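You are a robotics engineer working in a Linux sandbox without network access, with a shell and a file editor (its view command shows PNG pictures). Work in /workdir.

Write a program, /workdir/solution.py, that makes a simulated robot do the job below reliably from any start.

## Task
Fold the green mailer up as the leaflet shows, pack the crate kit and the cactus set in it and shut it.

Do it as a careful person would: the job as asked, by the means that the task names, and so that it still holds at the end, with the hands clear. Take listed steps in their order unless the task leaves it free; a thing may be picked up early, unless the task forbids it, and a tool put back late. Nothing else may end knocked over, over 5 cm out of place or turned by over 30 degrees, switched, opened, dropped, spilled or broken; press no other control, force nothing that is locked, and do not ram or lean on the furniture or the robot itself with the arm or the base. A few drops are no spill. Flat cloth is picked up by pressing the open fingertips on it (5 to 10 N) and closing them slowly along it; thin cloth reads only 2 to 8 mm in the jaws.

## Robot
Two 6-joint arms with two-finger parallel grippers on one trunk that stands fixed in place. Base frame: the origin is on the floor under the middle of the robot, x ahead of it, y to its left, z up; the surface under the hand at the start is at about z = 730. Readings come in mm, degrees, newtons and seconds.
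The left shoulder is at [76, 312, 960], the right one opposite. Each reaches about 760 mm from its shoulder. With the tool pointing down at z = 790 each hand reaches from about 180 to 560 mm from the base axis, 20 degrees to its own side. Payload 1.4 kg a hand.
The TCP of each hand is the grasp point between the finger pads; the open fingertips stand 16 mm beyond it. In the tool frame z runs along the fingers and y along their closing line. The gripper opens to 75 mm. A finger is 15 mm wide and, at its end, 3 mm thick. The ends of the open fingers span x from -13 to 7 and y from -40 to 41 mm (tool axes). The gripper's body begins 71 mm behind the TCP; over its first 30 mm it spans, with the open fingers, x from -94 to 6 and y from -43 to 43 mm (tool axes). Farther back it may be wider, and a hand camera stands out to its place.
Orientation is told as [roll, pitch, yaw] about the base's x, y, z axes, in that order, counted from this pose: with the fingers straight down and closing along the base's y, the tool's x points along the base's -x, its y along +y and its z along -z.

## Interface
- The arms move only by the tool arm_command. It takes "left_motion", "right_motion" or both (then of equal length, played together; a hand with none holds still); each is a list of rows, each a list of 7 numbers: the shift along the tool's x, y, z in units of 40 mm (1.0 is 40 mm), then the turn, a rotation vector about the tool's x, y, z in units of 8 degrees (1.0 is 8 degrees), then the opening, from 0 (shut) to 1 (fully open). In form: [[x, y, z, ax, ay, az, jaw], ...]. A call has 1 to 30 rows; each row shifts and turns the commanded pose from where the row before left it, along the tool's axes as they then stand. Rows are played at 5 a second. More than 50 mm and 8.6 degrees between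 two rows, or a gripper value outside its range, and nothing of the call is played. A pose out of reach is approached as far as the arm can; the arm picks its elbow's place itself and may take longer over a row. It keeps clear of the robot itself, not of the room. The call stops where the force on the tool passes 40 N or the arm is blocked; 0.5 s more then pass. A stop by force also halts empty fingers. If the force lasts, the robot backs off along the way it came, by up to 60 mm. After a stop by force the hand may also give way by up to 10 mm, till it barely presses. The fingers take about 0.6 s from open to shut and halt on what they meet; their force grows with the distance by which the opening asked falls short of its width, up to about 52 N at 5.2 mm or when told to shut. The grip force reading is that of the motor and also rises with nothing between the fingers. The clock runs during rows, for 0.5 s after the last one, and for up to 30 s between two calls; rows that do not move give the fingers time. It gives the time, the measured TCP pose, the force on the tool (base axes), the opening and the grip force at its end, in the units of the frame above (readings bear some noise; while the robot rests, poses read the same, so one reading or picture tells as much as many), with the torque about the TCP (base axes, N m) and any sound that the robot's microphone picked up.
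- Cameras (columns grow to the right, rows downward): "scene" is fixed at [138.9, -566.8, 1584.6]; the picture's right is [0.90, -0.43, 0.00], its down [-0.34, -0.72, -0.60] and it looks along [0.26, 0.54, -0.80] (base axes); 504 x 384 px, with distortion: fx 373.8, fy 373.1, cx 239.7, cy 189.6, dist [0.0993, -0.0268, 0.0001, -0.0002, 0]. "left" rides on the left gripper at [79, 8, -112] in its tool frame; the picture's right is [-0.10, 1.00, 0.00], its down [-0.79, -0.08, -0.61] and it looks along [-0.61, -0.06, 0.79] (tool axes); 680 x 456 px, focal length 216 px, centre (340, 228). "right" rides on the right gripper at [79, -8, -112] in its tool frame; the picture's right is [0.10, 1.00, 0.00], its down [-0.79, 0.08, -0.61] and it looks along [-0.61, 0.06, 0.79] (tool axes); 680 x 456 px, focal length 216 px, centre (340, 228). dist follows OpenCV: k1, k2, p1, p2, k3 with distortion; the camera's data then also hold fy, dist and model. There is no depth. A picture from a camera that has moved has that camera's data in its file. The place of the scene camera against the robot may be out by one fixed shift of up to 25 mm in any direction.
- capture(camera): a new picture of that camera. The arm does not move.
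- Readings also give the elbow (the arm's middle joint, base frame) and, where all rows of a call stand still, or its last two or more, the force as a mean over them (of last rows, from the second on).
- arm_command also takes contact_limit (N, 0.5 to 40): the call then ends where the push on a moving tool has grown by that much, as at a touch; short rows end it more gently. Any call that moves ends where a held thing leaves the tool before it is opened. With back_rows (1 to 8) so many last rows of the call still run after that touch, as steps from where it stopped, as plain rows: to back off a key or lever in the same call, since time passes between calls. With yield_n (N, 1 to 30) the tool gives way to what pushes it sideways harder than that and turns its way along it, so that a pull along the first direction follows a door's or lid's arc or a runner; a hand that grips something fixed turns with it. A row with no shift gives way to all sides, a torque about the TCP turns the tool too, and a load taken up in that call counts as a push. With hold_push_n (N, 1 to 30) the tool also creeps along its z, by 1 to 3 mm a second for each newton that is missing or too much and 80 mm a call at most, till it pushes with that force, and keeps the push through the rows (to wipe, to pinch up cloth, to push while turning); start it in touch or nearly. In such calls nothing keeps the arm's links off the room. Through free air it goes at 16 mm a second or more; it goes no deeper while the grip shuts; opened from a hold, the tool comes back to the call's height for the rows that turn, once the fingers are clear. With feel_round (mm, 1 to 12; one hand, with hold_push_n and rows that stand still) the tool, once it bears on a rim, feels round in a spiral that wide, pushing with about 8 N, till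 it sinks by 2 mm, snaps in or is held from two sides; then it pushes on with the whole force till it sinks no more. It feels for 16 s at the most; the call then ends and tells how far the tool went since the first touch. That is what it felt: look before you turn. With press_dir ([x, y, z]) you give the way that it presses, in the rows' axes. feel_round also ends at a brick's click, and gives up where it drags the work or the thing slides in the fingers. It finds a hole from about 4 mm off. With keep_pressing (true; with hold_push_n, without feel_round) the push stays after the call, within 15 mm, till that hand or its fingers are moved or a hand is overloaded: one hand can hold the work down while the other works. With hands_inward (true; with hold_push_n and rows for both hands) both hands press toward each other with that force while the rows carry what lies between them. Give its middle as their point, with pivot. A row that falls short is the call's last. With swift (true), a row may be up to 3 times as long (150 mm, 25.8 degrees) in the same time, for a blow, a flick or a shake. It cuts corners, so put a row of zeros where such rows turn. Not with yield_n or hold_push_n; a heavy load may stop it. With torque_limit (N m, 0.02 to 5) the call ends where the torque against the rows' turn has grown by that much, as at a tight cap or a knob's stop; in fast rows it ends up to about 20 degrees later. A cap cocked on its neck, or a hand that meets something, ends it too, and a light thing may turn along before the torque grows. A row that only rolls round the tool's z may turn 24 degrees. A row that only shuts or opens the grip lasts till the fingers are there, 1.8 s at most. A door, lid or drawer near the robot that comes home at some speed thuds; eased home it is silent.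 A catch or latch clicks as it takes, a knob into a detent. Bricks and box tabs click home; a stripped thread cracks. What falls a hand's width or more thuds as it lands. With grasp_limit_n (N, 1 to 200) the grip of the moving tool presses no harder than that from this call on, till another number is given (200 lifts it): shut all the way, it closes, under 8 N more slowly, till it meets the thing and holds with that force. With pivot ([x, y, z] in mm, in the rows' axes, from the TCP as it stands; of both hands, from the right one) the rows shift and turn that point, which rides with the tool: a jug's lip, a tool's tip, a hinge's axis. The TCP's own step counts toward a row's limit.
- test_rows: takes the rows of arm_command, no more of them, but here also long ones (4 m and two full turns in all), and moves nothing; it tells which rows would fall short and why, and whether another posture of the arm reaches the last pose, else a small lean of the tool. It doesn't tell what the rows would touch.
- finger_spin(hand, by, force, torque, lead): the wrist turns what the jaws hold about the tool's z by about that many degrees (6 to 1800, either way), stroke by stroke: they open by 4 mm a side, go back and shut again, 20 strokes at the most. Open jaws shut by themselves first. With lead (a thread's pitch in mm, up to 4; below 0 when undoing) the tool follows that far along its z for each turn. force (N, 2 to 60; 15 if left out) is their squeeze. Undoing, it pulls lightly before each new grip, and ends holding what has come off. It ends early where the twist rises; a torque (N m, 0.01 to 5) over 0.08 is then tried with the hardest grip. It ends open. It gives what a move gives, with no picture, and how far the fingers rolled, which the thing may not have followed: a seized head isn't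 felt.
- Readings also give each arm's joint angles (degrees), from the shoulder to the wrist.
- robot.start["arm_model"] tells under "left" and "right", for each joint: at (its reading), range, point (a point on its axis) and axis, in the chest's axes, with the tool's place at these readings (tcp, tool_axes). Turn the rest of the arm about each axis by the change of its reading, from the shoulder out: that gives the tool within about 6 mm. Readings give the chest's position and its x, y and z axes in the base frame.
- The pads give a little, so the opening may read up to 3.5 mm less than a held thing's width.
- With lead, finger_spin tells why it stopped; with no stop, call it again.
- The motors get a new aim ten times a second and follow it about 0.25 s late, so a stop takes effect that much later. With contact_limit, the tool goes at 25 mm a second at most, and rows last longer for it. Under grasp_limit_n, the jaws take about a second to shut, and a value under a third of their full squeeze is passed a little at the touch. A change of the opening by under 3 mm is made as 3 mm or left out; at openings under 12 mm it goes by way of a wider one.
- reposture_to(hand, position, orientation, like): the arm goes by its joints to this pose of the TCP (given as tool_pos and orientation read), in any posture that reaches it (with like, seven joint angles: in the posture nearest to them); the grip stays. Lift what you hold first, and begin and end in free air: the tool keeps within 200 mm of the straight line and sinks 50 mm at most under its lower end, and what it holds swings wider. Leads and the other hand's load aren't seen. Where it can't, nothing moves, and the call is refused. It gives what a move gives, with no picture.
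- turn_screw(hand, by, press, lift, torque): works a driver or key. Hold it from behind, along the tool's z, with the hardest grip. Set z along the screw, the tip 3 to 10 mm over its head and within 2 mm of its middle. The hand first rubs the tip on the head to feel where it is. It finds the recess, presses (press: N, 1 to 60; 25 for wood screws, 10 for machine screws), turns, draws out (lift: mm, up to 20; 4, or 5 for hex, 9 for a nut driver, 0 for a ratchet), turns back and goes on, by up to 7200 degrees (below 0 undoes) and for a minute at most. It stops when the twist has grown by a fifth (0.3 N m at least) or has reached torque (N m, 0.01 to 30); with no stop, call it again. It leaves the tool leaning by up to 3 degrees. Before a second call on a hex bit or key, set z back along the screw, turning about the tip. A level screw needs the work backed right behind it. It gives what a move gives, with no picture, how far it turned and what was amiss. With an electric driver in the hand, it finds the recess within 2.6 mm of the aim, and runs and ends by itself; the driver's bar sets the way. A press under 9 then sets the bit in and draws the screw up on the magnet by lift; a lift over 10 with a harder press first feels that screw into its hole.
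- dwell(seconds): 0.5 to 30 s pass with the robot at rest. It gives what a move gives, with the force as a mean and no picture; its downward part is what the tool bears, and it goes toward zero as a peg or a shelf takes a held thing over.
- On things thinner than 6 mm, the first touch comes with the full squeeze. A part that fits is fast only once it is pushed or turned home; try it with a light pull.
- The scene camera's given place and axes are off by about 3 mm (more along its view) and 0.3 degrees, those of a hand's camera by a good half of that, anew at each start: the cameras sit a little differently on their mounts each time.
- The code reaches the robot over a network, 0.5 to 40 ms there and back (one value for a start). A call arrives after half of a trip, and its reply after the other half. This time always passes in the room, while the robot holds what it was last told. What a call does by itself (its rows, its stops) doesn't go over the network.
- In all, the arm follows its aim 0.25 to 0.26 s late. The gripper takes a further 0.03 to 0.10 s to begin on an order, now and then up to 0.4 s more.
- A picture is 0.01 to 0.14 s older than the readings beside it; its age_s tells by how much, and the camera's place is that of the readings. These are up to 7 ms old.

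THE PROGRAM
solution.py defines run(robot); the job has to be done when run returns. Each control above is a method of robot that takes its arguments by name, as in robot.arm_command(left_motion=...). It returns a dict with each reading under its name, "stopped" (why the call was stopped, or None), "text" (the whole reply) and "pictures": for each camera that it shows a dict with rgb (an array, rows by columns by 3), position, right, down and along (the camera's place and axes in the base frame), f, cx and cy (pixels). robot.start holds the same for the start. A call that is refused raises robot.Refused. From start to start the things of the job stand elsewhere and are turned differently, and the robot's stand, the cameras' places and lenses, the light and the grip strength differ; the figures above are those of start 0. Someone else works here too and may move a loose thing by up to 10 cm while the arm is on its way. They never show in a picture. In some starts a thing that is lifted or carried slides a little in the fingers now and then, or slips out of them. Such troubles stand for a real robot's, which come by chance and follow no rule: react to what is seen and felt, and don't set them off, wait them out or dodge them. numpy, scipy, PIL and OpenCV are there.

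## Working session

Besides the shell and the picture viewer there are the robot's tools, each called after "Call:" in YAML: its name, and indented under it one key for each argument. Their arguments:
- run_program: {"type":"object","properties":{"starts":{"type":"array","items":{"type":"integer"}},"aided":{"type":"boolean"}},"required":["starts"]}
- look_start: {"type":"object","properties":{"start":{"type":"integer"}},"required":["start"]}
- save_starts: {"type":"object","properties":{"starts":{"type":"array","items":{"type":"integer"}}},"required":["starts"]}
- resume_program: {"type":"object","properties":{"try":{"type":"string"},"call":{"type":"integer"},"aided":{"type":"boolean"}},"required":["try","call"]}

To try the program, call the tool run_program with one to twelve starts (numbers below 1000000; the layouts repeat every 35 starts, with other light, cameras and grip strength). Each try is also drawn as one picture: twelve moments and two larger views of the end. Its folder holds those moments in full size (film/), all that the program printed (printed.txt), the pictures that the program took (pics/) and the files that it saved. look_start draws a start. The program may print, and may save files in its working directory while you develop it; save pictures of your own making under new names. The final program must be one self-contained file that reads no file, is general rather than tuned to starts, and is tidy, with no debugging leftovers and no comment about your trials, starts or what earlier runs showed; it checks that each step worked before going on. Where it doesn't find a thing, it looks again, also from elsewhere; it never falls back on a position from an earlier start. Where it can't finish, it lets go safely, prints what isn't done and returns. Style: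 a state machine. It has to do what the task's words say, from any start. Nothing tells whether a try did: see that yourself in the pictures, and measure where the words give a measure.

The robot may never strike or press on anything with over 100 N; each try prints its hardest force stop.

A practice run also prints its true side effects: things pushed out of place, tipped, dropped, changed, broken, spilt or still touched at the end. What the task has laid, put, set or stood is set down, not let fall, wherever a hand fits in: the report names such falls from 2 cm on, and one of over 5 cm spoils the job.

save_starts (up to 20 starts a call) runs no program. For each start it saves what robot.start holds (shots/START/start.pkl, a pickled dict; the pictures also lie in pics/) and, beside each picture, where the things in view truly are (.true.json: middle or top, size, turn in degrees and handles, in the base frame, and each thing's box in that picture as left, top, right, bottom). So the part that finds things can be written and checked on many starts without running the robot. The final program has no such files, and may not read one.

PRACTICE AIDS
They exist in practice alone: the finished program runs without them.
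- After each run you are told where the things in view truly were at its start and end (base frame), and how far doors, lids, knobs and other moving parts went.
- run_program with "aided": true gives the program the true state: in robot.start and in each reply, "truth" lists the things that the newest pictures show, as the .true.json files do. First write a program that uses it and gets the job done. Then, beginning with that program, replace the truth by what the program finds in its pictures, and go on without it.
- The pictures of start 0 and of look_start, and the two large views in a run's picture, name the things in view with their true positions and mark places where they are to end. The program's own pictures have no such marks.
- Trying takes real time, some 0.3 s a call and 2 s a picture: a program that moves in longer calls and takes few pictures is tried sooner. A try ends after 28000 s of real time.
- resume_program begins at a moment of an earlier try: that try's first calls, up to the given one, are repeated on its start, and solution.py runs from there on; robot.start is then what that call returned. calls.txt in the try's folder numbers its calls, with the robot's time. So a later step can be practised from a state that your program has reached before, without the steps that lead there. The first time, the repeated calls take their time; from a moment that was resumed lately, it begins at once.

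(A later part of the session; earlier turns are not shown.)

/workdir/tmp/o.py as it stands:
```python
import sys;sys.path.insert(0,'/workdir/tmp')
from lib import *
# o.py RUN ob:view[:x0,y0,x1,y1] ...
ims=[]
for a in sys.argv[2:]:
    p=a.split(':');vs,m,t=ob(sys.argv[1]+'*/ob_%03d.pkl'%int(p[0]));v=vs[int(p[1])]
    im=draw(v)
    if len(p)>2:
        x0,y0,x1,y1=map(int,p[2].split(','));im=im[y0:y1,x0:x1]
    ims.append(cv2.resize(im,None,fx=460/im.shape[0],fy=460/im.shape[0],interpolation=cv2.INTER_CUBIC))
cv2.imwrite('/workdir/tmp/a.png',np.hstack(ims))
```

View /workdir/tmp/a.png

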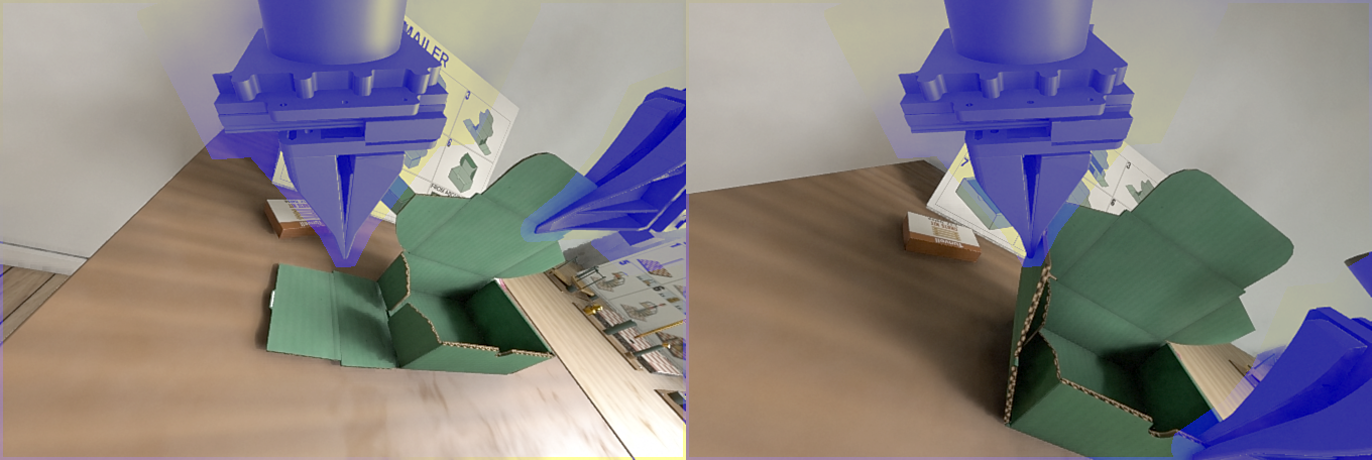

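```bash
cd /workdir && python3 tmp/o.py 088_start221 334:0:350,230,520,380 357:0:290,260,450,440; sed -n '/^CARD/,/def frames/p' src/c_model.py | head -60
```

```text
CARD = 3.0
HALF_U, HALF_V = 83.2, 48.6  # the base's creases
EAR_U, WING_U = 80.0, 72.0
TOP_U, INNER_U, END_U = 141.3, 148.1, 204.5
FRONT_V, LID_V, TUCK_V, TIP_V = 106.0, 106.7, 200.3, 252.4
SIGN = {"left": -1, "right": 1}
SURE, LIKELY = 0.68, 0.5  # shares of the outline that fit a picture
OTHER = {"left": "right", "right": "left"}


def mirrored(half, flip):
    return half + [(u * flip[0], v * flip[1]) for u, v in half[::-1]]


def cut_pattern():
    """Each panel's parent, the way it lies from its crease, the crease's distance, and its outline."""
    tuck = [(67.5, TUCK_V), (67.5, 232.4), (64.8, 242.4), (57.5, 249.7), (47.5, TIP_V)]
    ear = [(EAR_U, 51.5), (120.5, 51.5), (124.8, 55.5), (124.8, 88), (99.5, 103), (EAR_U, 104)]
    wing = [(WING_U, 108.7), (82, 111), (92, 116.4), (100, 122.7), (109.5, 133), (121.2, 149), (121.2, 176.7),
            (WING_U, 194)]
    panels = {
        "base": (None, (0, 0), 0, mirrored([(HALF_U, -HALF_V), (HALF_U, HALF_V)], (-1, 1))),
        "front": ("base", (0, -1), HALF_V, mirrored([(EAR_U, -HALF_V), (EAR_U, -FRONT_V)], (-1, 1))),
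        "back": ("base", (0, 1), HALF_V, mirrored([(EAR_U, HALF_V), (EAR_U, LID_V)], (-1, 1))),
        "lid": ("back", (0, 1), LID_V, mirrored([(WING_U, LID_V), (WING_U, TUCK_V)], (-1, 1))),
        "tuck": ("lid", (0, 1), TUCK_V, mirrored(tuck, (-1, 1))),
    }
    for side, s in SIGN.items():
        for name, parent, crease, outline in (
                ("front ear", "front", EAR_U, [(u, -v) for u, v in ear]),
                ("back ear", "back", EAR_U, ear),
                ("wing", "lid", WING_U, wing),
                ("outer", "base", HALF_U, mirrored([(HALF_U, 49.8), (TOP_U, 49.8)], (1, -1))),
                ("top", side + " outer", TOP_U, mirrored([(TOP_U, 45.9), (INNER_U, 45.5)], (1, -1))),
                ("inner", side + " top", INNER_U, mirrored([(INNER_U, 45.5), (END_U, 42.6)], (1, -1)))):
            panels[side + " " + name] = (parent, (s, 0), crease, [(s * u, v) for u, v in outline])
    return panels


class Panel:
    """One flat piece of the blank, in the axes of the unfolded blank."""

    def __init__(self, name, parent, way, crease, outline):
        self.name, self.parent = name, parent
        self.way = vec(*way, 0)
        self.hinge, self.axis = self.way * crease + EZ * CARD / 2, np.cross(self.way, EZ)
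        self.corners = np.array(outline, float)
        self.sides = np.roll(self.corners, -1, 0) - self.corners
        self.normals = np.array([unit([d[1], -d[0]]) for d in self.sides])
        self.normals *= np.sign(self.normals[0] @ (self.corners[0] - self.corners.mean(0)))
        self.offsets = (self.normals * self.corners).sum(1)

    def holds(self, uv):
        return (uv @ self.normals.T < self.offsets).all(-1)

    def rim(self, panels):
        """Points along the outline, their outward normals, and whether the card is cut there."""
        rows = []
        for a, d, n in zip(self.corners, self.sides, self.normals):
            count = max(1, int(np.linalg.norm(d) / 4))
```

View /workdir/tmp/a.png

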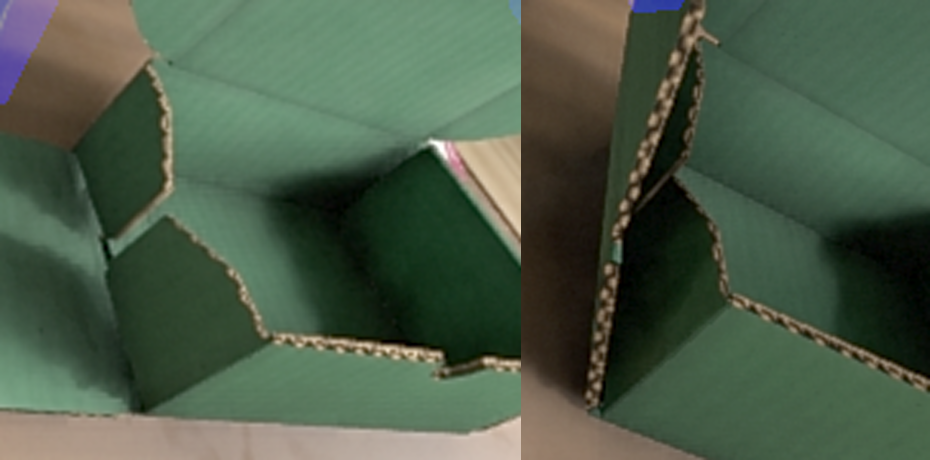

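```bash
cd /workdir && grep -hE "^[0-9]+ 144 " runs/08[3-8]_start*/log.txt | sed 's/ F(.*:://; s/|.*//' | cut -d' ' -f3- | awk '{printf "%s; ", $0} END {print ""}'; grep -hE "^[0-9]+ up [lr]:.*[LR]o=" runs/08[3-8]_start*/log.txt | grep -v lid= | awk '{print $4}' | tr '\n' ' '; cat src/g_6.py
```

```text
l:(57,-29,18) e(1,-4,-1) Lfe=147 ; r:(57,-28,17) e(1,-3,-2) Rfe=145 ; l:(59,-26,17) e(3,-1,-2) Lfe=145 ; r:(58,-29,16) e(1,-5,-3) Rfe=148 ; l:(57,-29,17) e(1,-5,-3) Lfe=147 ; r:(57,-29,18) e(0,-4,-1) Rfe=150 ; l:(57,-27,19) e(1,-3,-0) Lfe=145 ; r:(57,-27,17) e(1,-4,-2) Rfe=144 ; l:(56,-26,18) e(0,-2,-2) Lfe=147 ; r:(57,-27,17) e(1,-3,-2) Rfe=150 ; l:(57,-27,18) e(1,-3,-1) Lfe=150 ; r:(57,-27,16) e(1,-3,-2) Rfe=147 ; l:(58,-28,16) e(2,-4,-3) Lfe=146 ; r:(57,-28,17) e(1,-3,-2) Rfe=147 ; l:(58,-28,17) e(1,-4,-2) Lfe=144 ; r:(56,-29,16) e(0,-5,-3) Rfe=153 ; l:(56,-28,18) e(-0,-4,-2) Lfe=148 ; r:(57,-26,17) e(1,-3,-3) Rfe=150 ; l:(58,-26,17) e(2,-2,-2) Lfe=143 ; r:(56,-27,18) e(0,-3,-1) Rfe=148 ; l:(57,-27,18) e(1,-3,-0) Lfe=143 ; r:(59,-29,16) e(2,-4,-2) Rfe=148 ; l:(57,-29,16) e(1,-5,-3) Lfe=148 ; r:(58,-27,16) e(2,-2,-2) Rfe=143 ; l:(57,-28,18) e(1,-4,-2) Lfe=148 ; r:(59,-29,16) e(2,-4,-3) Rfe=146 ; l:(59,-28,15) e(3,-5,-4) Lfe=142 ; r:(58,-27,16) e(2,-3,-2) Rfe=148 ; l:(56,-28,19) e(0,-3,0) Lfe=148 ; r:(57,-27,18) e(1,-3,-2) Rfe=149 ; l:(58,-27,18) e(2,-2,-1) Lfe=145 ; r:(59,-27,16) e(3,-3,-4) Rfe=144 ; l:(56,-28,16) e(0,-3,-3) Lfe=146 ; r:(57,-28,16) e(1,-4,-2) Rfe=149 ; l:(59,-28,16) e(3,-4,-3) Lfe=144 Lw=-1 ; r:(58,-28,18) e(1,-4,-2) Rfe=148 ; l:(58,-28,16) e(2,-4,-3) Lfe=149 ; r:(57,-26,19) e(1,-2,-1) Rfe=146 ; l:(56,-27,18) e(0,-2,-1) Lfe=144 ; r:(56,-27,18) e(-0,-2,-1) Rfe=148 ; l:(58,-29,16) e(2,-5,-3) Lfe=148 ; r:(57,-27,17) e(1,-3,-2) Rfe=148 ; l:(58,-27,16) e(2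,-2,-3) Lfe=145 ; r:(58,-27,16) e(1,-2,-2) Rfe=145 ; l:(57,-29,17) e(1,-4,-2) Lfe=150 ; r:(58,-29,17) e(1,-4,-2) Rfe=146 ; l:(56,-27,18) e(0,-3,-1) Lfe=145 ; r:(56,-27,19) e(1,-4,-1) Rfe=150 ; l:(57,-28,16) e(1,-4,-3) Lfe=148 ; r:(58,-28,17) e(1,-3,-1) Rfe=148 ; l:(57,-28,18) e(1,-4,-1) Lfe=149 ; r:(58,-27,17) e(2,-3,-3) Rfe=147 ; l:(56,-29,19) e(0,-4,-0) Lfe=151 ; r:(58,-28,17) e(2,-4,-2) Rfe=145 ; l:(57,-30,16) e(1,-5,-3) Lfe=148 ; r:(57,-28,18) e(1,-4,-0) Rfe=151 ; l:(58,-29,17) e(2,-4,-2) Lfe=143 ; r:(58,-28,14) e(2,-4,-4) Rfe=149 ; l:(58,-27,18) e(2,-3,-2) Lfe=146 ; r:(57,-27,18) e(1,-3,-1) Rfe=149 ; l:(57,-29,18) e(1,-5,-1) Lfe=148 ; r:(57,-29,16) e(1,-5,-2) Rfe=150 ; 
e(3,-2,-3) e(3,-1,-4) e(3,-0,-1) e(4,0,-2) e(2,-2,-3) e(3,0,-3) e(3,-2,-4) e(3,-0,-2) e(3,-1,-4) e(3,-2,-4) e(2,-1,-3) e(4,-1,-4) e(4,-1,-3) e(3,-1,-3) e(5,-0,-4) e(3,0,-3) e(4,0,-3) e(3,-0,-2) e(4,-0,-3) e(3,-1,-2) e(4,0,-2) e(3,-1,-3) e(4,-1,-3) e(4,1,-4) e(3,0,-3) e(4,0,-3) e(-1,-4,-3) e(-1,-4,-3) e(1,-4,-4) e(3,-0,-3) e(0,-3,-3) e(-1,-3,-3) e(-0,-3,-3) e(4,-1,-3) e(0,-4,-3) e(0,-5,-4) e(-0,-5,-4) e(4,0,-3) e(-1,-3,-3) e(-1,-4,-3) e(1,-4,-4) e(3,-1,-3) e(-0,-2,0) e(-0,-2,-1) e(-1,-2,-1) e(3,-2,-4) e(2,-0,-2) e(0,-4,-3) e(1,-4,-3) e(1,-5,-4) e(4,-1,-2) e(1,-2,-1) e(1,-3,-2) e(0,-3,-2) e(3,-1,-3) e(-2,-3,-2) e(-2,-4,-3) e(-1,-3,-2) e(4,-1,-3) e(-1,-3,-2) e(-2,-4,-2) e(-1,-4,-3) e(3,-2,-2) e(-0,-3,-2) e(-0,-2,-1) e(-0,-3,-1) e(3,-1,-3) e(-1,-3,-2) e(-0,-3,-3) e(-1,-4,-1) e(3,-1,-3) e(4,0,-3) e(4,-1,-3) e(1,-4,-3) e(4,1,-1) e(3,-0,-4) e(3,-1,-3) e(3,-2,-3) e(23,4,-13) e(12,1,-3) e(14,3,-3) e(3,1,-5) e(3,-0,-3) e(3,-1,-3) e(2,-2,-3) e(3,-1,-3) e(3,0,-3) e(4,-1,-3) e(3,0,-3) e(3,-1,-3) e(3,-0,-2) e(-0,-3,-2) e(3,-1,-4) e(3,-0,-4) e(3,-1,-3) 
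    def clamp(self, hand, name, spot, R, aside, thick, press):
        """Comes in from a place `aside`, shuts the fingers on the card and presses the mailer on the table."""
        hand.go(*hand.travel(spot + aside, R, 40, 90), free=True)
        self.rig.settle(hand.side, within=2)
        hand.go(hand.to(spot, speed=10), hand.to(gap=0, rows=6), hand.to(push=(0, 0, -press), rows=3), grasp_limit_n=200)
        rep("clamp", hand)
        self.holder = hand
        self.check_grip(hand, name, *thick)

    def side_grip(self, hand):
        """Place and tool axes for fingers on both faces of a side wall, and the room that they leave the arm;
        the hand leans forward, out of the tuck's way."""
        for pitch in np.arange(38 + np.clip(self.box.angle["lid"] - 5, 0, 9), 33, -1.5):
            spot, R = vec(79.5, -20 + 0.45 * (pitch - 38), 47), lean(pitch)
            room = min(hand.arm.reach(way.tip, way.R) for way in (hand.to(spot + OVER_SIDE, R), hand.to(spot)))
            if room > -1:
                break
        return spot, R, room

    def hold_side(self, hand, press):
        spot, R, _ = self.side_grip(hand)
        self.clamp(hand, "side wall", spot, R, OVER_SIDE, (5, 14), press)
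        return spot

    @staticmethod
    def leave_side(hand):
        hand.go(hand.to(gap=36, push=NO_PUSH, rows=4), hand.to(hand.where() + OVER_SIDE, speed=15))
        hand.park()

    def fold_on_lid(self, actor, name, u, v, R, away, pinches, seconds, backing, give):
        """Folds a flap of the standing lid: the front finger pushes it round, as hard as it takes, until the other
        finger is behind the lid; then the two pinch it on, to the angles and with the shares of that force in `pinches`,
        and hold it for some seconds. The hand that holds the mailer pushes back with the share `backing` of the force."""
        holder, panel = self.pair(actor.side)[1], PANELS[name]
        behind = actor.on("lid", 0, LID_V + 50)[0][1]

        def contact(angle, load=0.0, pull=0.0, shift=(0, 0, 0), **how):
            spot, inward = actor.on(name, u, v, np.interp(angle, (0, 90, 130), (6, 3, 1)), {name: angle})
            outward = actor.on(name, u, v, 0, {name: angle - 90})[1]
            spot = spot - EY * give * np.interp(angle, (10, 35, 65, 105), (0, 1, 0.8, 0.1)) * (load > 0.9)
            gap = max(0.0, behind + np.interp(angle, (40, 100, 135), (0, 7, 0)) - spot[1])
            return actor.to(spot + shift, R, gap, load * inward + pull * outward, finger=-1, **how), spot, inward, outward

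        def play(way):
            back = Way(push=vec(*(-backing * way.push[:2]), holder.arm.push[2]), rows=2)
            self.rig.move(**{actor.side: [way], holder.side: [back]})

        first = min(self.box.angle[name], 85)
        actor.go(*actor.rise(90), contact(first - 22, shift=away, joints=True)[0], contact(first - 22, speed=15)[0], free=True)
        self.rig.settle(actor.side, within=2)
        load, pull = 1.5, 0.0
        for angle in np.linspace(first + 8, 112, max(2, int((120 - first) / 14))):
            for _ in range(6):
                way, spot, inward, outward = contact(angle, load, pull, speed=6)
                play(way)
                lag = spot - actor.where(-1)
                load = np.clip(load + np.clip(0.25 * lag @ inward, -2, 2), 1, 14)
                pull = np.clip(pull + 0.2 * lag @ outward, -0.5 * load, 0.5 * load)
                if lag @ inward < 4:
                    break
            self.box.angle[name] = angle
            rep("%.0f %.1fN %.1f" % (angle, load, pull), actor, holder, finger=-1)
            if lag @ inward > 10:
                break
        else:
            for angle, share in pinches:
                play(contact(angle, share * load, 2.0, speed=4)[0])
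                rep("%.0f" % angle, actor, holder, finger=-1)
            self.rig.wait(seconds)
        self.box.angle[name] = 0.6 * angle
        for share, left in ((0.85, 0.2), (0.72, 0.2), (0.58, 0.05), (0.42, 0)):
            play(contact(share * angle, left * load, speed=6)[0])
        actor.go(contact(0.42 * angle, shift=away, speed=15)[0])

    def fold_tuck(self):
        actor, holder, box = self.right, self.left, self.box
        self.hover(holder, {"lid": (-15, 25), "tuck": (-15, 90)})
        R = turn(EX, box.angle["back"] + box.angle["lid"] - 90) @ lean(0, 66, 90)
        self.clamp(holder, "lid", holder.on("lid", 56, LID_V + 34, -CARD / 2)[0], R, -65 * R[:, 2], (0.8, 6), 5)
        self.fold_on_lid(actor, "tuck", -8, TUCK_V + 38, lean(6, 35, 90), vec(120, 0, 30), [(124, 0.7)], 3, 0.8, 0)
        actor.park(150)
        holder.go(holder.to(gap=30, push=NO_PUSH, rows=4), holder.back(65))
        holder.park()

    def fold_wing(self, side):
        actor, holder = self.pair(side)
        name = side + " wing"
        self.hover(holder, {"lid": (-15, 25)})
        self.hold_side(holder, 7)
        self.hover(actor, {name: (-15, 120)})
        actor.go(actor.to(vec(190, 20, 110), lean(0, 66, 90), joints=True))
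        self.fold_on_lid(actor, name, WING_U + 31, LID_V + 40, lean(0, 68, 90), vec(70, 0, 15),
                         [(128, 0.7), (143, 0.35), (156, 0.2)], 15, 0.3, 12)
        actor.park()
        self.leave_side(holder)

    def shut_lid(self):
        """Bears on the tuck till the lid leans, bends the tuck between two fingers, puts it in behind the front wall
        and presses the lid home."""
        hand = self.right

        def straddle(lid, tuck, shift=(0, 0, 0), **how):
            angles = {"lid": lid, "tuck": tuck}
            front = hand.on("tuck", 0, TUCK_V + 38, np.interp(lid + tuck, (110, 160), (3, 0.5)), angles)[0]
            back, inward = hand.on("lid", 0, TUCK_V - 36, np.interp(tuck, (95, 120), (7, 0)), angles)
            span = back - front
            pitch = max(np.degrees(np.arctan2(span[2], span[1])), np.interp(lid, (0, 25), (6, 2)))
            if tuck > 115:  # a stiff lid is tipped by its top, with the finger flat behind it
                pitch = max(pitch, min(33, lid - 3 - 2 * max(0, first - 6)))
            gap = span @ inward / (vec(0, cos(pitch), sin(pitch)) @ inward)
            return hand.to(front + shift, turn(EX, pitch) @ lean(0, 32, 90), min(OPEN, gap), finger=-1, **how)

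        def pressing(lid, gap, press, **how):
            spot = hand.on("lid", 0, TUCK_V - 34, 2, {"lid": lid})[0]
            return hand.to(spot, turn(EX, 12) @ lean(0, 32, 90), gap, (0, 0, -press), 1, **how)

        self.hover(hand, {"tuck": (25, 90), "lid": (-15, 60)})
        first, tuck = self.box.angle["lid"], self.box.angle["tuck"]
        hand.go(*hand.rise(150), straddle(first, tuck, (110, 0, 25), joints=True), straddle(first, tuck, (0, 0, 14), speed=15), free=True)
        self.rig.settle(hand.side, within=2)
        hand.go(straddle(first + 2, tuck + 4, speed=5), *[straddle(max(lid, first + 5), t, push=(0, 0, -press), speed=5)
                                                          for lid, t, press in ((9, 82, 2.5), (13, 100, 3.5), (17, 114, 3.5), (24, 121, 4))])
        rep("bent", hand, finger=-1)
        for lid in (36, 46, 56, 66):
            hand.follow([straddle(max(lid, first + 5), 121, push=(0, -0.5, np.interp(lid, (36, 55), (-4, -2.5))), speed=6)], 5, 2)
            rep("%.0f" % lid, hand, finger=-1)
        hand.go(pressing(70, 46, 5.5, speed=8), pressing(72, 66, 5.5, rows=2))
        rep("opened", hand, finger=1)
        hand.follow([pressing(lid, 66, 5.5, speed=4) for lid in (80, 92)], 4, 2)
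        hand.go(pressing(92, 66, 8, rows=4))
        rep("home", hand, finger=1)
        self.rig.wait(25)
        self.box.angle.update({"lid": 90, "tuck": 90, "left wing": 90, "right wing": 90})
        hand.go(hand.to(gap=OPEN, push=NO_PUSH, rows=2), *hand.rise(170), hand.to(vec(150, -10, 170)))
        hand.park()
```

```bash
cd /workdir && sed -n '/CK s18/,$p' runs/088_start232/log.txt | cut -c1-230 | head -60; echo; sed -n '/CK s18/,$p' runs/088_start241/log.txt | cut -c1-230; echo;  sed -n '/CK s18/,$p' runs/088_start244/log.txt | cut -c1-230
```

```text
CK s18 shut the lid call 518 t 1083 05:07 cpu 74
521 clamp l:(79,-21,45) e(-1,-1,-2) F(1,-1,0) g9 :: lid=-1 tuck=68 Li=90 |434,-3,-93
529 seen lrs 0.85 [409.    3.  -89.6] Lt~84 Li~96 Rt~84 ::  |404,-11,-92
531 seen r 0.84 [405.    1.9 -89.8] lid~3 tuck~61 Lt~84 Li~96 Rt~84 :: tuck=63 |404,-11,-92
533 bent r:(3,-12,112) e(3,-2,-6) F(-1,2,3) g34 :: lid=18 tuck=134 |400,-12,-92
535 36 r:(3,-25,97) e(3,-5,-7) F(-1,1,1) g34 :: lid=32 tuck=132 |400,-12,-92
536 46 r:(2,-24,93) e(2,2,2) F(2,-0,5) g34 :: tuck=134 |401,-12,-92
538 56 r:(-1,-25,82) e(-1,5,5) F(2,-1,5) g37 :: lid=38 tuck=136 |402,-12,-92
540 66 r:(-3,-26,70) e(-3,6,8) F(2,1,4) g39 :: lid=45 |402,-11,-92
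541 opened r:(-2,7,91) e(-3,12,7) F(0,3,7) g64 :: lid=33 tuck=100 |389,-9,-93
   # 546 ['stopped in row 4 (right hand): the arm was blocked (hand on something outside); the commanded pose is now the measured one']
MISHAP a move was cut short: stopped in row 4 (right hand): the arm was blocked (hand on something outside); the commanded pose is now the measured one ['shut_lid']
CK r555 RETRY a move was cut short: stopped in row 4 (right hand): the arm was blocked (hand on something outside); the commanded pose is now the measured one call 555 t 1145 05:08 cpu 75
558 seen lrs 0.91 [388.9   5.8 -92.2] lid~27 tuck~76 Lt~84 Li~96 Rt~84 :: lid=22 tuck=80 |389,-9,-94
560 seen r 0.84 [389.    4.3 -92.4] lid~26 tuck~76 Lt~84 Li~96 Rt~84 ::  |389,-9,-94
562 bent r:(3,-25,104) e(4,-7,-6) F(1,-2,3) g40 :: lid=35 tuck=121 |388,-8,-94
564 36 r:(4,-27,97) e(4,-7,-7) F(-1,1,2) g40 :: lid=41 |389,-8,-94
565 46 r:(3,-29,89) e(3,-2,-1) F(-2,3,2) g40 :: lid=43 tuck=124 |389,-8,-94
566 56 r:(0,-29,79) e(0,2,3) F(-1,3,1) g40 :: lid=47 tuck=127 |391,-6,-94
568 66 r:(-2,-30,65) e(-2,3,3) F(1,-1,4) g40 :: lid=56 |393,-4,-94
569 opened r:(2,-1,81) e(2,4,-2) F(-1,3,2) g66 :: lid=63 tuck=84 |388,-6,-95
573 home r:(2,-7,64) e(2,2,1) F(3,-2,11) g66 :: F=91 lid=85 tuck=60 |387,-6,-95
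580 seen lrs 0.84 [390.1   7.6 -92.4] lid~56 tuck~65 Lt~84 Li~96 Rt~84 :: lid=52 tuck=69 Lt=89 |389,-5,-95
CK r580 RETRY the card does not stay folded call 580 t 1206 05:10 cpu 80
582 seen r 0.74 [387.9   6.8 -92.8] lid~56 tuck~65 Lt~84 Li~96 Rt~84 ::  |389,-5,-95
584 bent r:(8,-44,57) e(8,-11,-13) F(1,-1,4) g41 :: lid=75 tuck=86 Rt=79 |401,-5,-94
586 36 r:(11,-43,54) e(10,-10,-16) F(1,-2,2) g39 :: lid=78 tuck=80 |402,-6,-94
588 46 r:(3,-35,63) e(3,-3,-7) F(-0,-0,-1) g39 :: lid=72 |412,-3,-95
589 56 r:(-0,-32,70) e(-0,0,1) F(-0,-1,1) g39 :: lid=66 |416,-2,-96
591 66 r:(-5,-28,71) e(-5,4,9) F(-0,0,2) g39 :: lid=65 |424,0,-97
592 opened r:(7,-3,76) e(7,2,-7) F(-2,1,-1) g66 :: lid=78 |418,-5,-97
597 home r:(0,-6,65) e(0,3,2) F(2,-1,10) g66 :: lid=85 tuck=55 |417,0,-98
604 seen lrs 0.90 [414.7  13.8 -97.4] lid~56 tuck~60 Lt~84 Li~96 Rt~84 Ri~96 :: lid=52 tuck=64 |413,0,-100
CK r604 RETRY the card does not stay folded call 604 t 1268 05:12 cpu 83
606 seen r 0.73 [412.9  13.5 -97.8] lid~57 tuck~59 Lt~84 Li~96 Rt~84 Ri~96 ::  |413,0,-100
608 bent r:(8,-41,57) e(7,-10,-12) F(-1,2,2) g37 :: lid=76 tuck=86 |427,-1,-97
610 36 r:(9,-40,55) e(9,-9,-14) F(1,-1,2) g38 :: tuck=83 |428,-1,-97
612 46 r:(4,-35,61) e(4,-3,-8) F(1,-1,1) g38 :: lid=73 |435,0,-97
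613 56 r:(1,-33,67) e(1,-1,-2) F(-1,-0,-1) g38 :: lid=69 |438,0,-98
615 66 r:(-5,-27,72) e(-5,5,9) F(-0,-1,1) g38 :: lid=65 tuck=82 |447,3,-100
616 opened r:(6,-3,76) e(6,2,-8) F(-1,2,1) g66 :: lid=78 tuck=79 |443,-2,-99
621 home r:(-0,-7,65) e(-0,2,2) F(3,-2,7) g66 :: lid=85 tuck=58 |442,3,-100
628 seen lrs 0.91 [438.6  18.6 -99.2] lid~57 tuck~60 Lt~84 Li~96 Rt~84 Ri~96 :: lid=52 tuck=64 |439,4,-102
CK r628 RETRY the card does not stay folded call 628 t 1331 05:14 cpu 85
GAVE UP shut the lid

CK s18 shut the lid call 555 t 1146 05:08 cpu 75
557 seen r 0.82 [408.    2.4 -88.5] lid~4 tuck~56 ::  |407,5,-88
559 bent r:(2,-13,112) e(2,-4,-6) F(-0,2,3) g36 :: lid=17 tuck=133 |403,3,-88
561 36 r:(3,-25,97) e(3,-6,-7) F(-1,1,1) g36 :: lid=32 tuck=131 |403,3,-88
562 46 r:(1,-24,94) e(2,1,1) F(2,1,3) g36 :: tuck=134 |404,3,-88
564 56 r:(-2,-22,85) e(-1,7,7) F(1,-1,4) g36 :: lid=38 tuck=137 |406,4,-88
   # 566 ['stopped in row 1 (right hand): the held thing left the tool; the commanded pose is now the measured one']
568 66 r:(-5,-26,71) e(-5,5,8) F(1,0,4) g40 :: lid=36 tuck=134 |393,6,-88
569 opened r:(3,-1,84) e(4,3,1) F(0,1,6) g66 :: lid=21 tuck=93 |372,4,-89
574 home r:(2,9,76) e(1,18,10) F(4,1,21) g66 :: lid=45 tuck=91 |374,4,-89 tilt 16
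581 seen lrs 0.87 [363.2  -0.  -89.5] lid~25 tuck~74 :: Rt=82 |364,4,-89
CK r581 RETRY the card does not stay folded call 581 t 1217 05:11 cpu 80
583 seen r 0.84 [364.9   1.9 -89.8] lid~25 tuck~74 :: lid=22 tuck=77 |364,4,-89
587 bent r:(4,-26,105) e(5,-10,-7) F(1,-3,3) g39 :: lid=40 tuck=116 |365,1,-88
589 36 r:(4,-28,98) e(4,-9,-6) F(1,-1,1) g39 :: lid=45 tuck=118 |365,1,-88
590 46 r:(3,-27,89) e(3,-2,-2) F(0,0,2) g39 :: lid=48 tuck=122 |369,1,-88
591 56 r:(0,-27,80) e(0,3,3) F(-1,1,1) g39 :: lid=51 tuck=124 |371,3,-88
592 66 r:(-2,-29,66) e(-1,2,2) F(-0,0,3) g39 :: lid=61 |372,4,-88
593 opened r:(1,3,83) e(1,7,-0) F(-2,3,1) g66 :: lid=65 tuck=106 |369,3,-88
597 home r:(3,-8,61) e(3,0,-3) F(2,0,7) g66 :: lid=92 tuck=88 |362,0,-89
604 seen lrs 0.75 [365.4  -3.1 -89.1] lid~87 tuck~81 ::  |365,0,-88
CK end END call 604 t 1281 05:12 cpu 82

CK s18 shut the lid call 575 t 1179 05:10 cpu 76
577 seen r 0.80 [400.3  -7.8 -91.5] lid~2 tuck~53 ::  |415,-6,-91
581 bent r:(2,-14,112) e(3,-4,-5) F(-1,2,4) g34 :: lid=18 tuck=131 |410,-7,-92
583 36 r:(3,-26,98) e(3,-6,-6) F(-1,0,2) g34 :: lid=32 |410,-7,-92
584 46 r:(1,-24,92) e(1,2,1) F(2,-1,4) g35 :: lid=34 tuck=135 |412,-7,-92
586 56 r:(-1,-26,80) e(-1,5,5) F(2,-0,4) g38 :: lid=41 |414,-6,-92
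588 66 r:(-2,-29,66) e(-2,3,4) F(0,1,5) g38 :: lid=54 |414,-6,-92
589 opened r:(8,-18,66) e(8,-13,-13) F(-2,3,1) g66 :: lid=84 tuck=96 |400,-15,-93
594 home r:(3,-13,59) e(3,-3,-3) F(3,-4,10) g66 :: lid=92 tuck=88 |405,-10,-93
601 seen lrs 0.75 [394.9 -12.  -92.8] lid~87 tuck~81 ::  |409,-9,-93
CK end END call 601 t 1245 05:12 cpu 79
```

```bash
cd /workdir && for s in 088_start223 088_start240 088_start242 088_start212 088_start216 088_start219; do echo == $s; sed -n '/CK s18/,$p' runs/$s/log.txt | grep -E "^[0-9]+ (bent|36|46|56|66|opened|home|seen r)|#|MISH" | sed 's/Lt~.*:://; s/|.*-[89][0-9]//' | cut -c5-110; done
```

```text
== 088_start223
seen r 0.80 [398.7   3.4 -90.6] lid~3 tuck~55 Rt~84 Ri~96 ::  
bent r:(3,-12,113) e(3,-3,-5) F(-2,2,4) g34 :: lid=19 tuck=130 
36 r:(3,-24,99) e(3,-4,-5) F(-1,1,2) g34 :: lid=33 
46 r:(2,-24,93) e(2,1,1) F(2,-0,4) g34 :: lid=37 tuck=132 
56 r:(-0,-26,81) e(-0,4,4) F(3,-0,5) g37 :: lid=44 
66 r:(-2,-30,66) e(-2,2,3) F(1,-0,6) g39 :: lid=57 
opened r:(6,-13,70) e(6,-9,-12) F(-1,3,1) g66 :: lid=80 tuck=98 
home r:(5,-14,60) e(5,-4,-3) F(3,-4,12) g66 :: lid=92 tuck=88 
== 088_start240
seen r 0.80 [404.2   3.6 -89.8] lid~8 tuck~51 Rt~84 Ri~96 ::  
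bent r:(3,-9,114) e(3,-1,-5) F(-1,3,3) g34 :: lid=17 tuck=131 
36 r:(2,-20,101) e(2,-1,-4) F(-1,3,4) g34 :: lid=29 
AP forced ['shut_lid', 'stop']
seen r 0.78 [388.5  -0.2 -91.4] lid~19 tuck~71 Rt~84 Ri~96 ::  
bent r:(4,-16,115) e(4,-5,-3) F(1,-1,3) g38 :: lid=24 tuck=120 
36 r:(3,-20,103) e(2,-3,-1) F(-1,2,4) g38 :: lid=32 tuck=126 
46 r:(2,-28,90) e(2,-2,-1) F(-2,2,3) g38 :: lid=43 
56 r:(2,-31,76) e(2,-2,-2) F(-0,1,2) g38 :: lid=53 
66 r:(1,-32,63) e(1,-0,-1) F(-0,1,3) g38 :: lid=63 
opened r:(5,-0,79) e(4,4,-4) F(-0,2,2) g66 :: lid=67 tuck=105 
home r:(4,-12,59) e(4,-3,-4) F(-0,2,6) g66 :: lid=92 tuck=88 
== 088_start242
seen r 0.83 [407.6  -6.3 -91.5] lid~5 tuck~53 ::  
bent r:(3,-9,114) e(4,-1,-6) F(-3,4,3) g34 :: lid=19 tuck=131 
36 r:(3,-21,100) e(3,-2,-4) F(-1,3,2) g34 :: lid=32 
46 r:(2,-24,95) e(2,1,3) F(1,1,4) g34 :: lid=36 
56 r:(-1,-27,81) e(-1,3,4) F(1,1,5) g38 :: lid=45 
66 r:(-3,-32,63) e(-3,-1,0) F(1,-0,5) g39 :: lid=62 tuck=126 
opened r:(4,-10,72) e(4,-6,-10) F(1,1,2) g66 :: lid=78 tuck=100 
home r:(0,-8,60) e(0,1,-3) F(1,-1,8) g66 :: lid=92 tuck=88 
== 088_start212
seen r 0.81 [404.   -7.8 -89.7] lid~4 tuck~51   
bent r:(3,-13,113) e(4,-4,-5) F(-1,2,2) g33 :: lid=19 tuck=132 
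36 r:(4,-26,98) e(4,-6,-6) F(-0,1,2) g34 :: lid=33 
AP forced ['shut_lid', 'stop']
seen r 0.81 [386.6 -12.9 -95.5] lid~20 tuck~72   
bent r:(4,-17,111) e(5,-6,-5) F(-1,-0,2) g37 :: lid=29 tuck=121 
36 r:(3,-22,101) e(2,-3,-2) F(-1,1,2) g39 :: lid=35 tuck=124 
46 r:(3,-29,87) e(3,-2,-3) F(0,1,2) g39 :: lid=46 
56 r:(2,-31,75) e(2,-1,-1) F(1,1,2) g39 :: lid=54 
66 r:(1,-33,62) e(1,-0,-0) F(0,0,2) g39 :: lid=64 
opened r:(3,1,81) e(2,6,-2) F(1,1,3) g66 :: tuck=106 
home r:(4,-10,60) e(3,-1,-2) F(0,2,5) g66 :: lid=92 tuck=88 
== 088_start216
seen r 0.84 [408.    2.2 -90.4] lid~4 tuck~53 Rt~84 Ri~96 ::  
bent r:(2,-13,110) e(2,-3,-7) F(-2,2,2) g36 :: lid=19 tuck=132  tilt 1
36 r:(4,-25,97) e(4,-5,-7) F(-1,1,1) g36 :: lid=32 
AP forced ['shut_lid', 'stop']
seen r 0.81 [390.3  -1.7 -90.6] lid~20 tuck~72 Rt~84 Ri~96 ::  
bent r:(2,-16,115) e(3,-5,-2) F(-0,-1,4) g36 :: lid=26 tuck=120 
36 r:(2,-22,103) e(1,-4,-0) F(-2,1,4) g39 :: lid=32 tuck=124 
46 r:(2,-30,88) e(2,-3,-3) F(-1,2,2) g39 :: lid=44 
56 r:(2,-33,74) e(2,-3,-3) F(-1,1,3) g39 :: lid=54 
66 r:(0,-34,62) e(1,-2,-2) F(-0,-0,4) g39 :: lid=64 
opened r:(4,4,79) e(4,9,-4) F(-1,4,3) g66 :: lid=66 tuck=105 
home r:(4,-9,60) e(4,0,-3) F(2,2,9) g66 :: lid=92 tuck=88 
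== 088_start219
seen r 0.82 [406.    0.8 -88.1] lid~1 tuck~59 Rt~84 Ri~96 ::  
bent r:(5,-14,111) e(4,-4,-7) F(-1,2,3) g35 :: lid=19 tuck=134 
36 r:(5,-26,97) e(5,-5,-6) F(-1,1,2) g35 :: lid=32 
46 r:(2,-24,92) e(3,2,1) F(2,-1,4) g35 :: tuck=137 
56 r:(-4,-23,84) e(-3,8,8) F(2,1,4) g37 :: lid=36 tuck=138 
66 r:(-5,-24,71) e(-5,7,9) F(2,-1,8) g38 :: lid=43 tuck=136 
opened r:(-2,2,88) e(-2,8,6) F(-0,3,5) g66 :: lid=35 tuck=102 
 878 ['stopped in row 4 (right hand): the arm was blocked; the commanded pose is now the measured one']
AP a move was cut short: stopped in row 4 (right hand): the arm was blocked; the commanded pose is now the
seen r 0.85 [393.1   4.1 -92.4] lid~25 tuck~79 Rt~84 Ri~96 ::  
bent r:(5,-24,106) e(6,-7,-5) F(2,-3,3) g40 :: lid=37 tuck=119 
36 r:(5,-27,97) e(5,-7,-7) F(-1,1,2) g40 :: lid=43 tuck=122 
46 r:(4,-29,89) e(4,-1,-2) F(-1,1,1) g40 :: lid=45 tuck=126 
56 r:(-0,-29,78) e(0,2,2) F(0,2,0) g40 :: lid=50 
66 r:(-2,-31,66) e(-1,1,4) F(0,0,4) g40 :: lid=60 
opened r:(-0,-0,81) e(-1,5,-1) F(-2,2,2) g66 :: lid=67 tuck=105 
home r:(1,-10,60) e(1,-0,-2) F(1,0,9) g66 :: lid=92 tuck=88 
```

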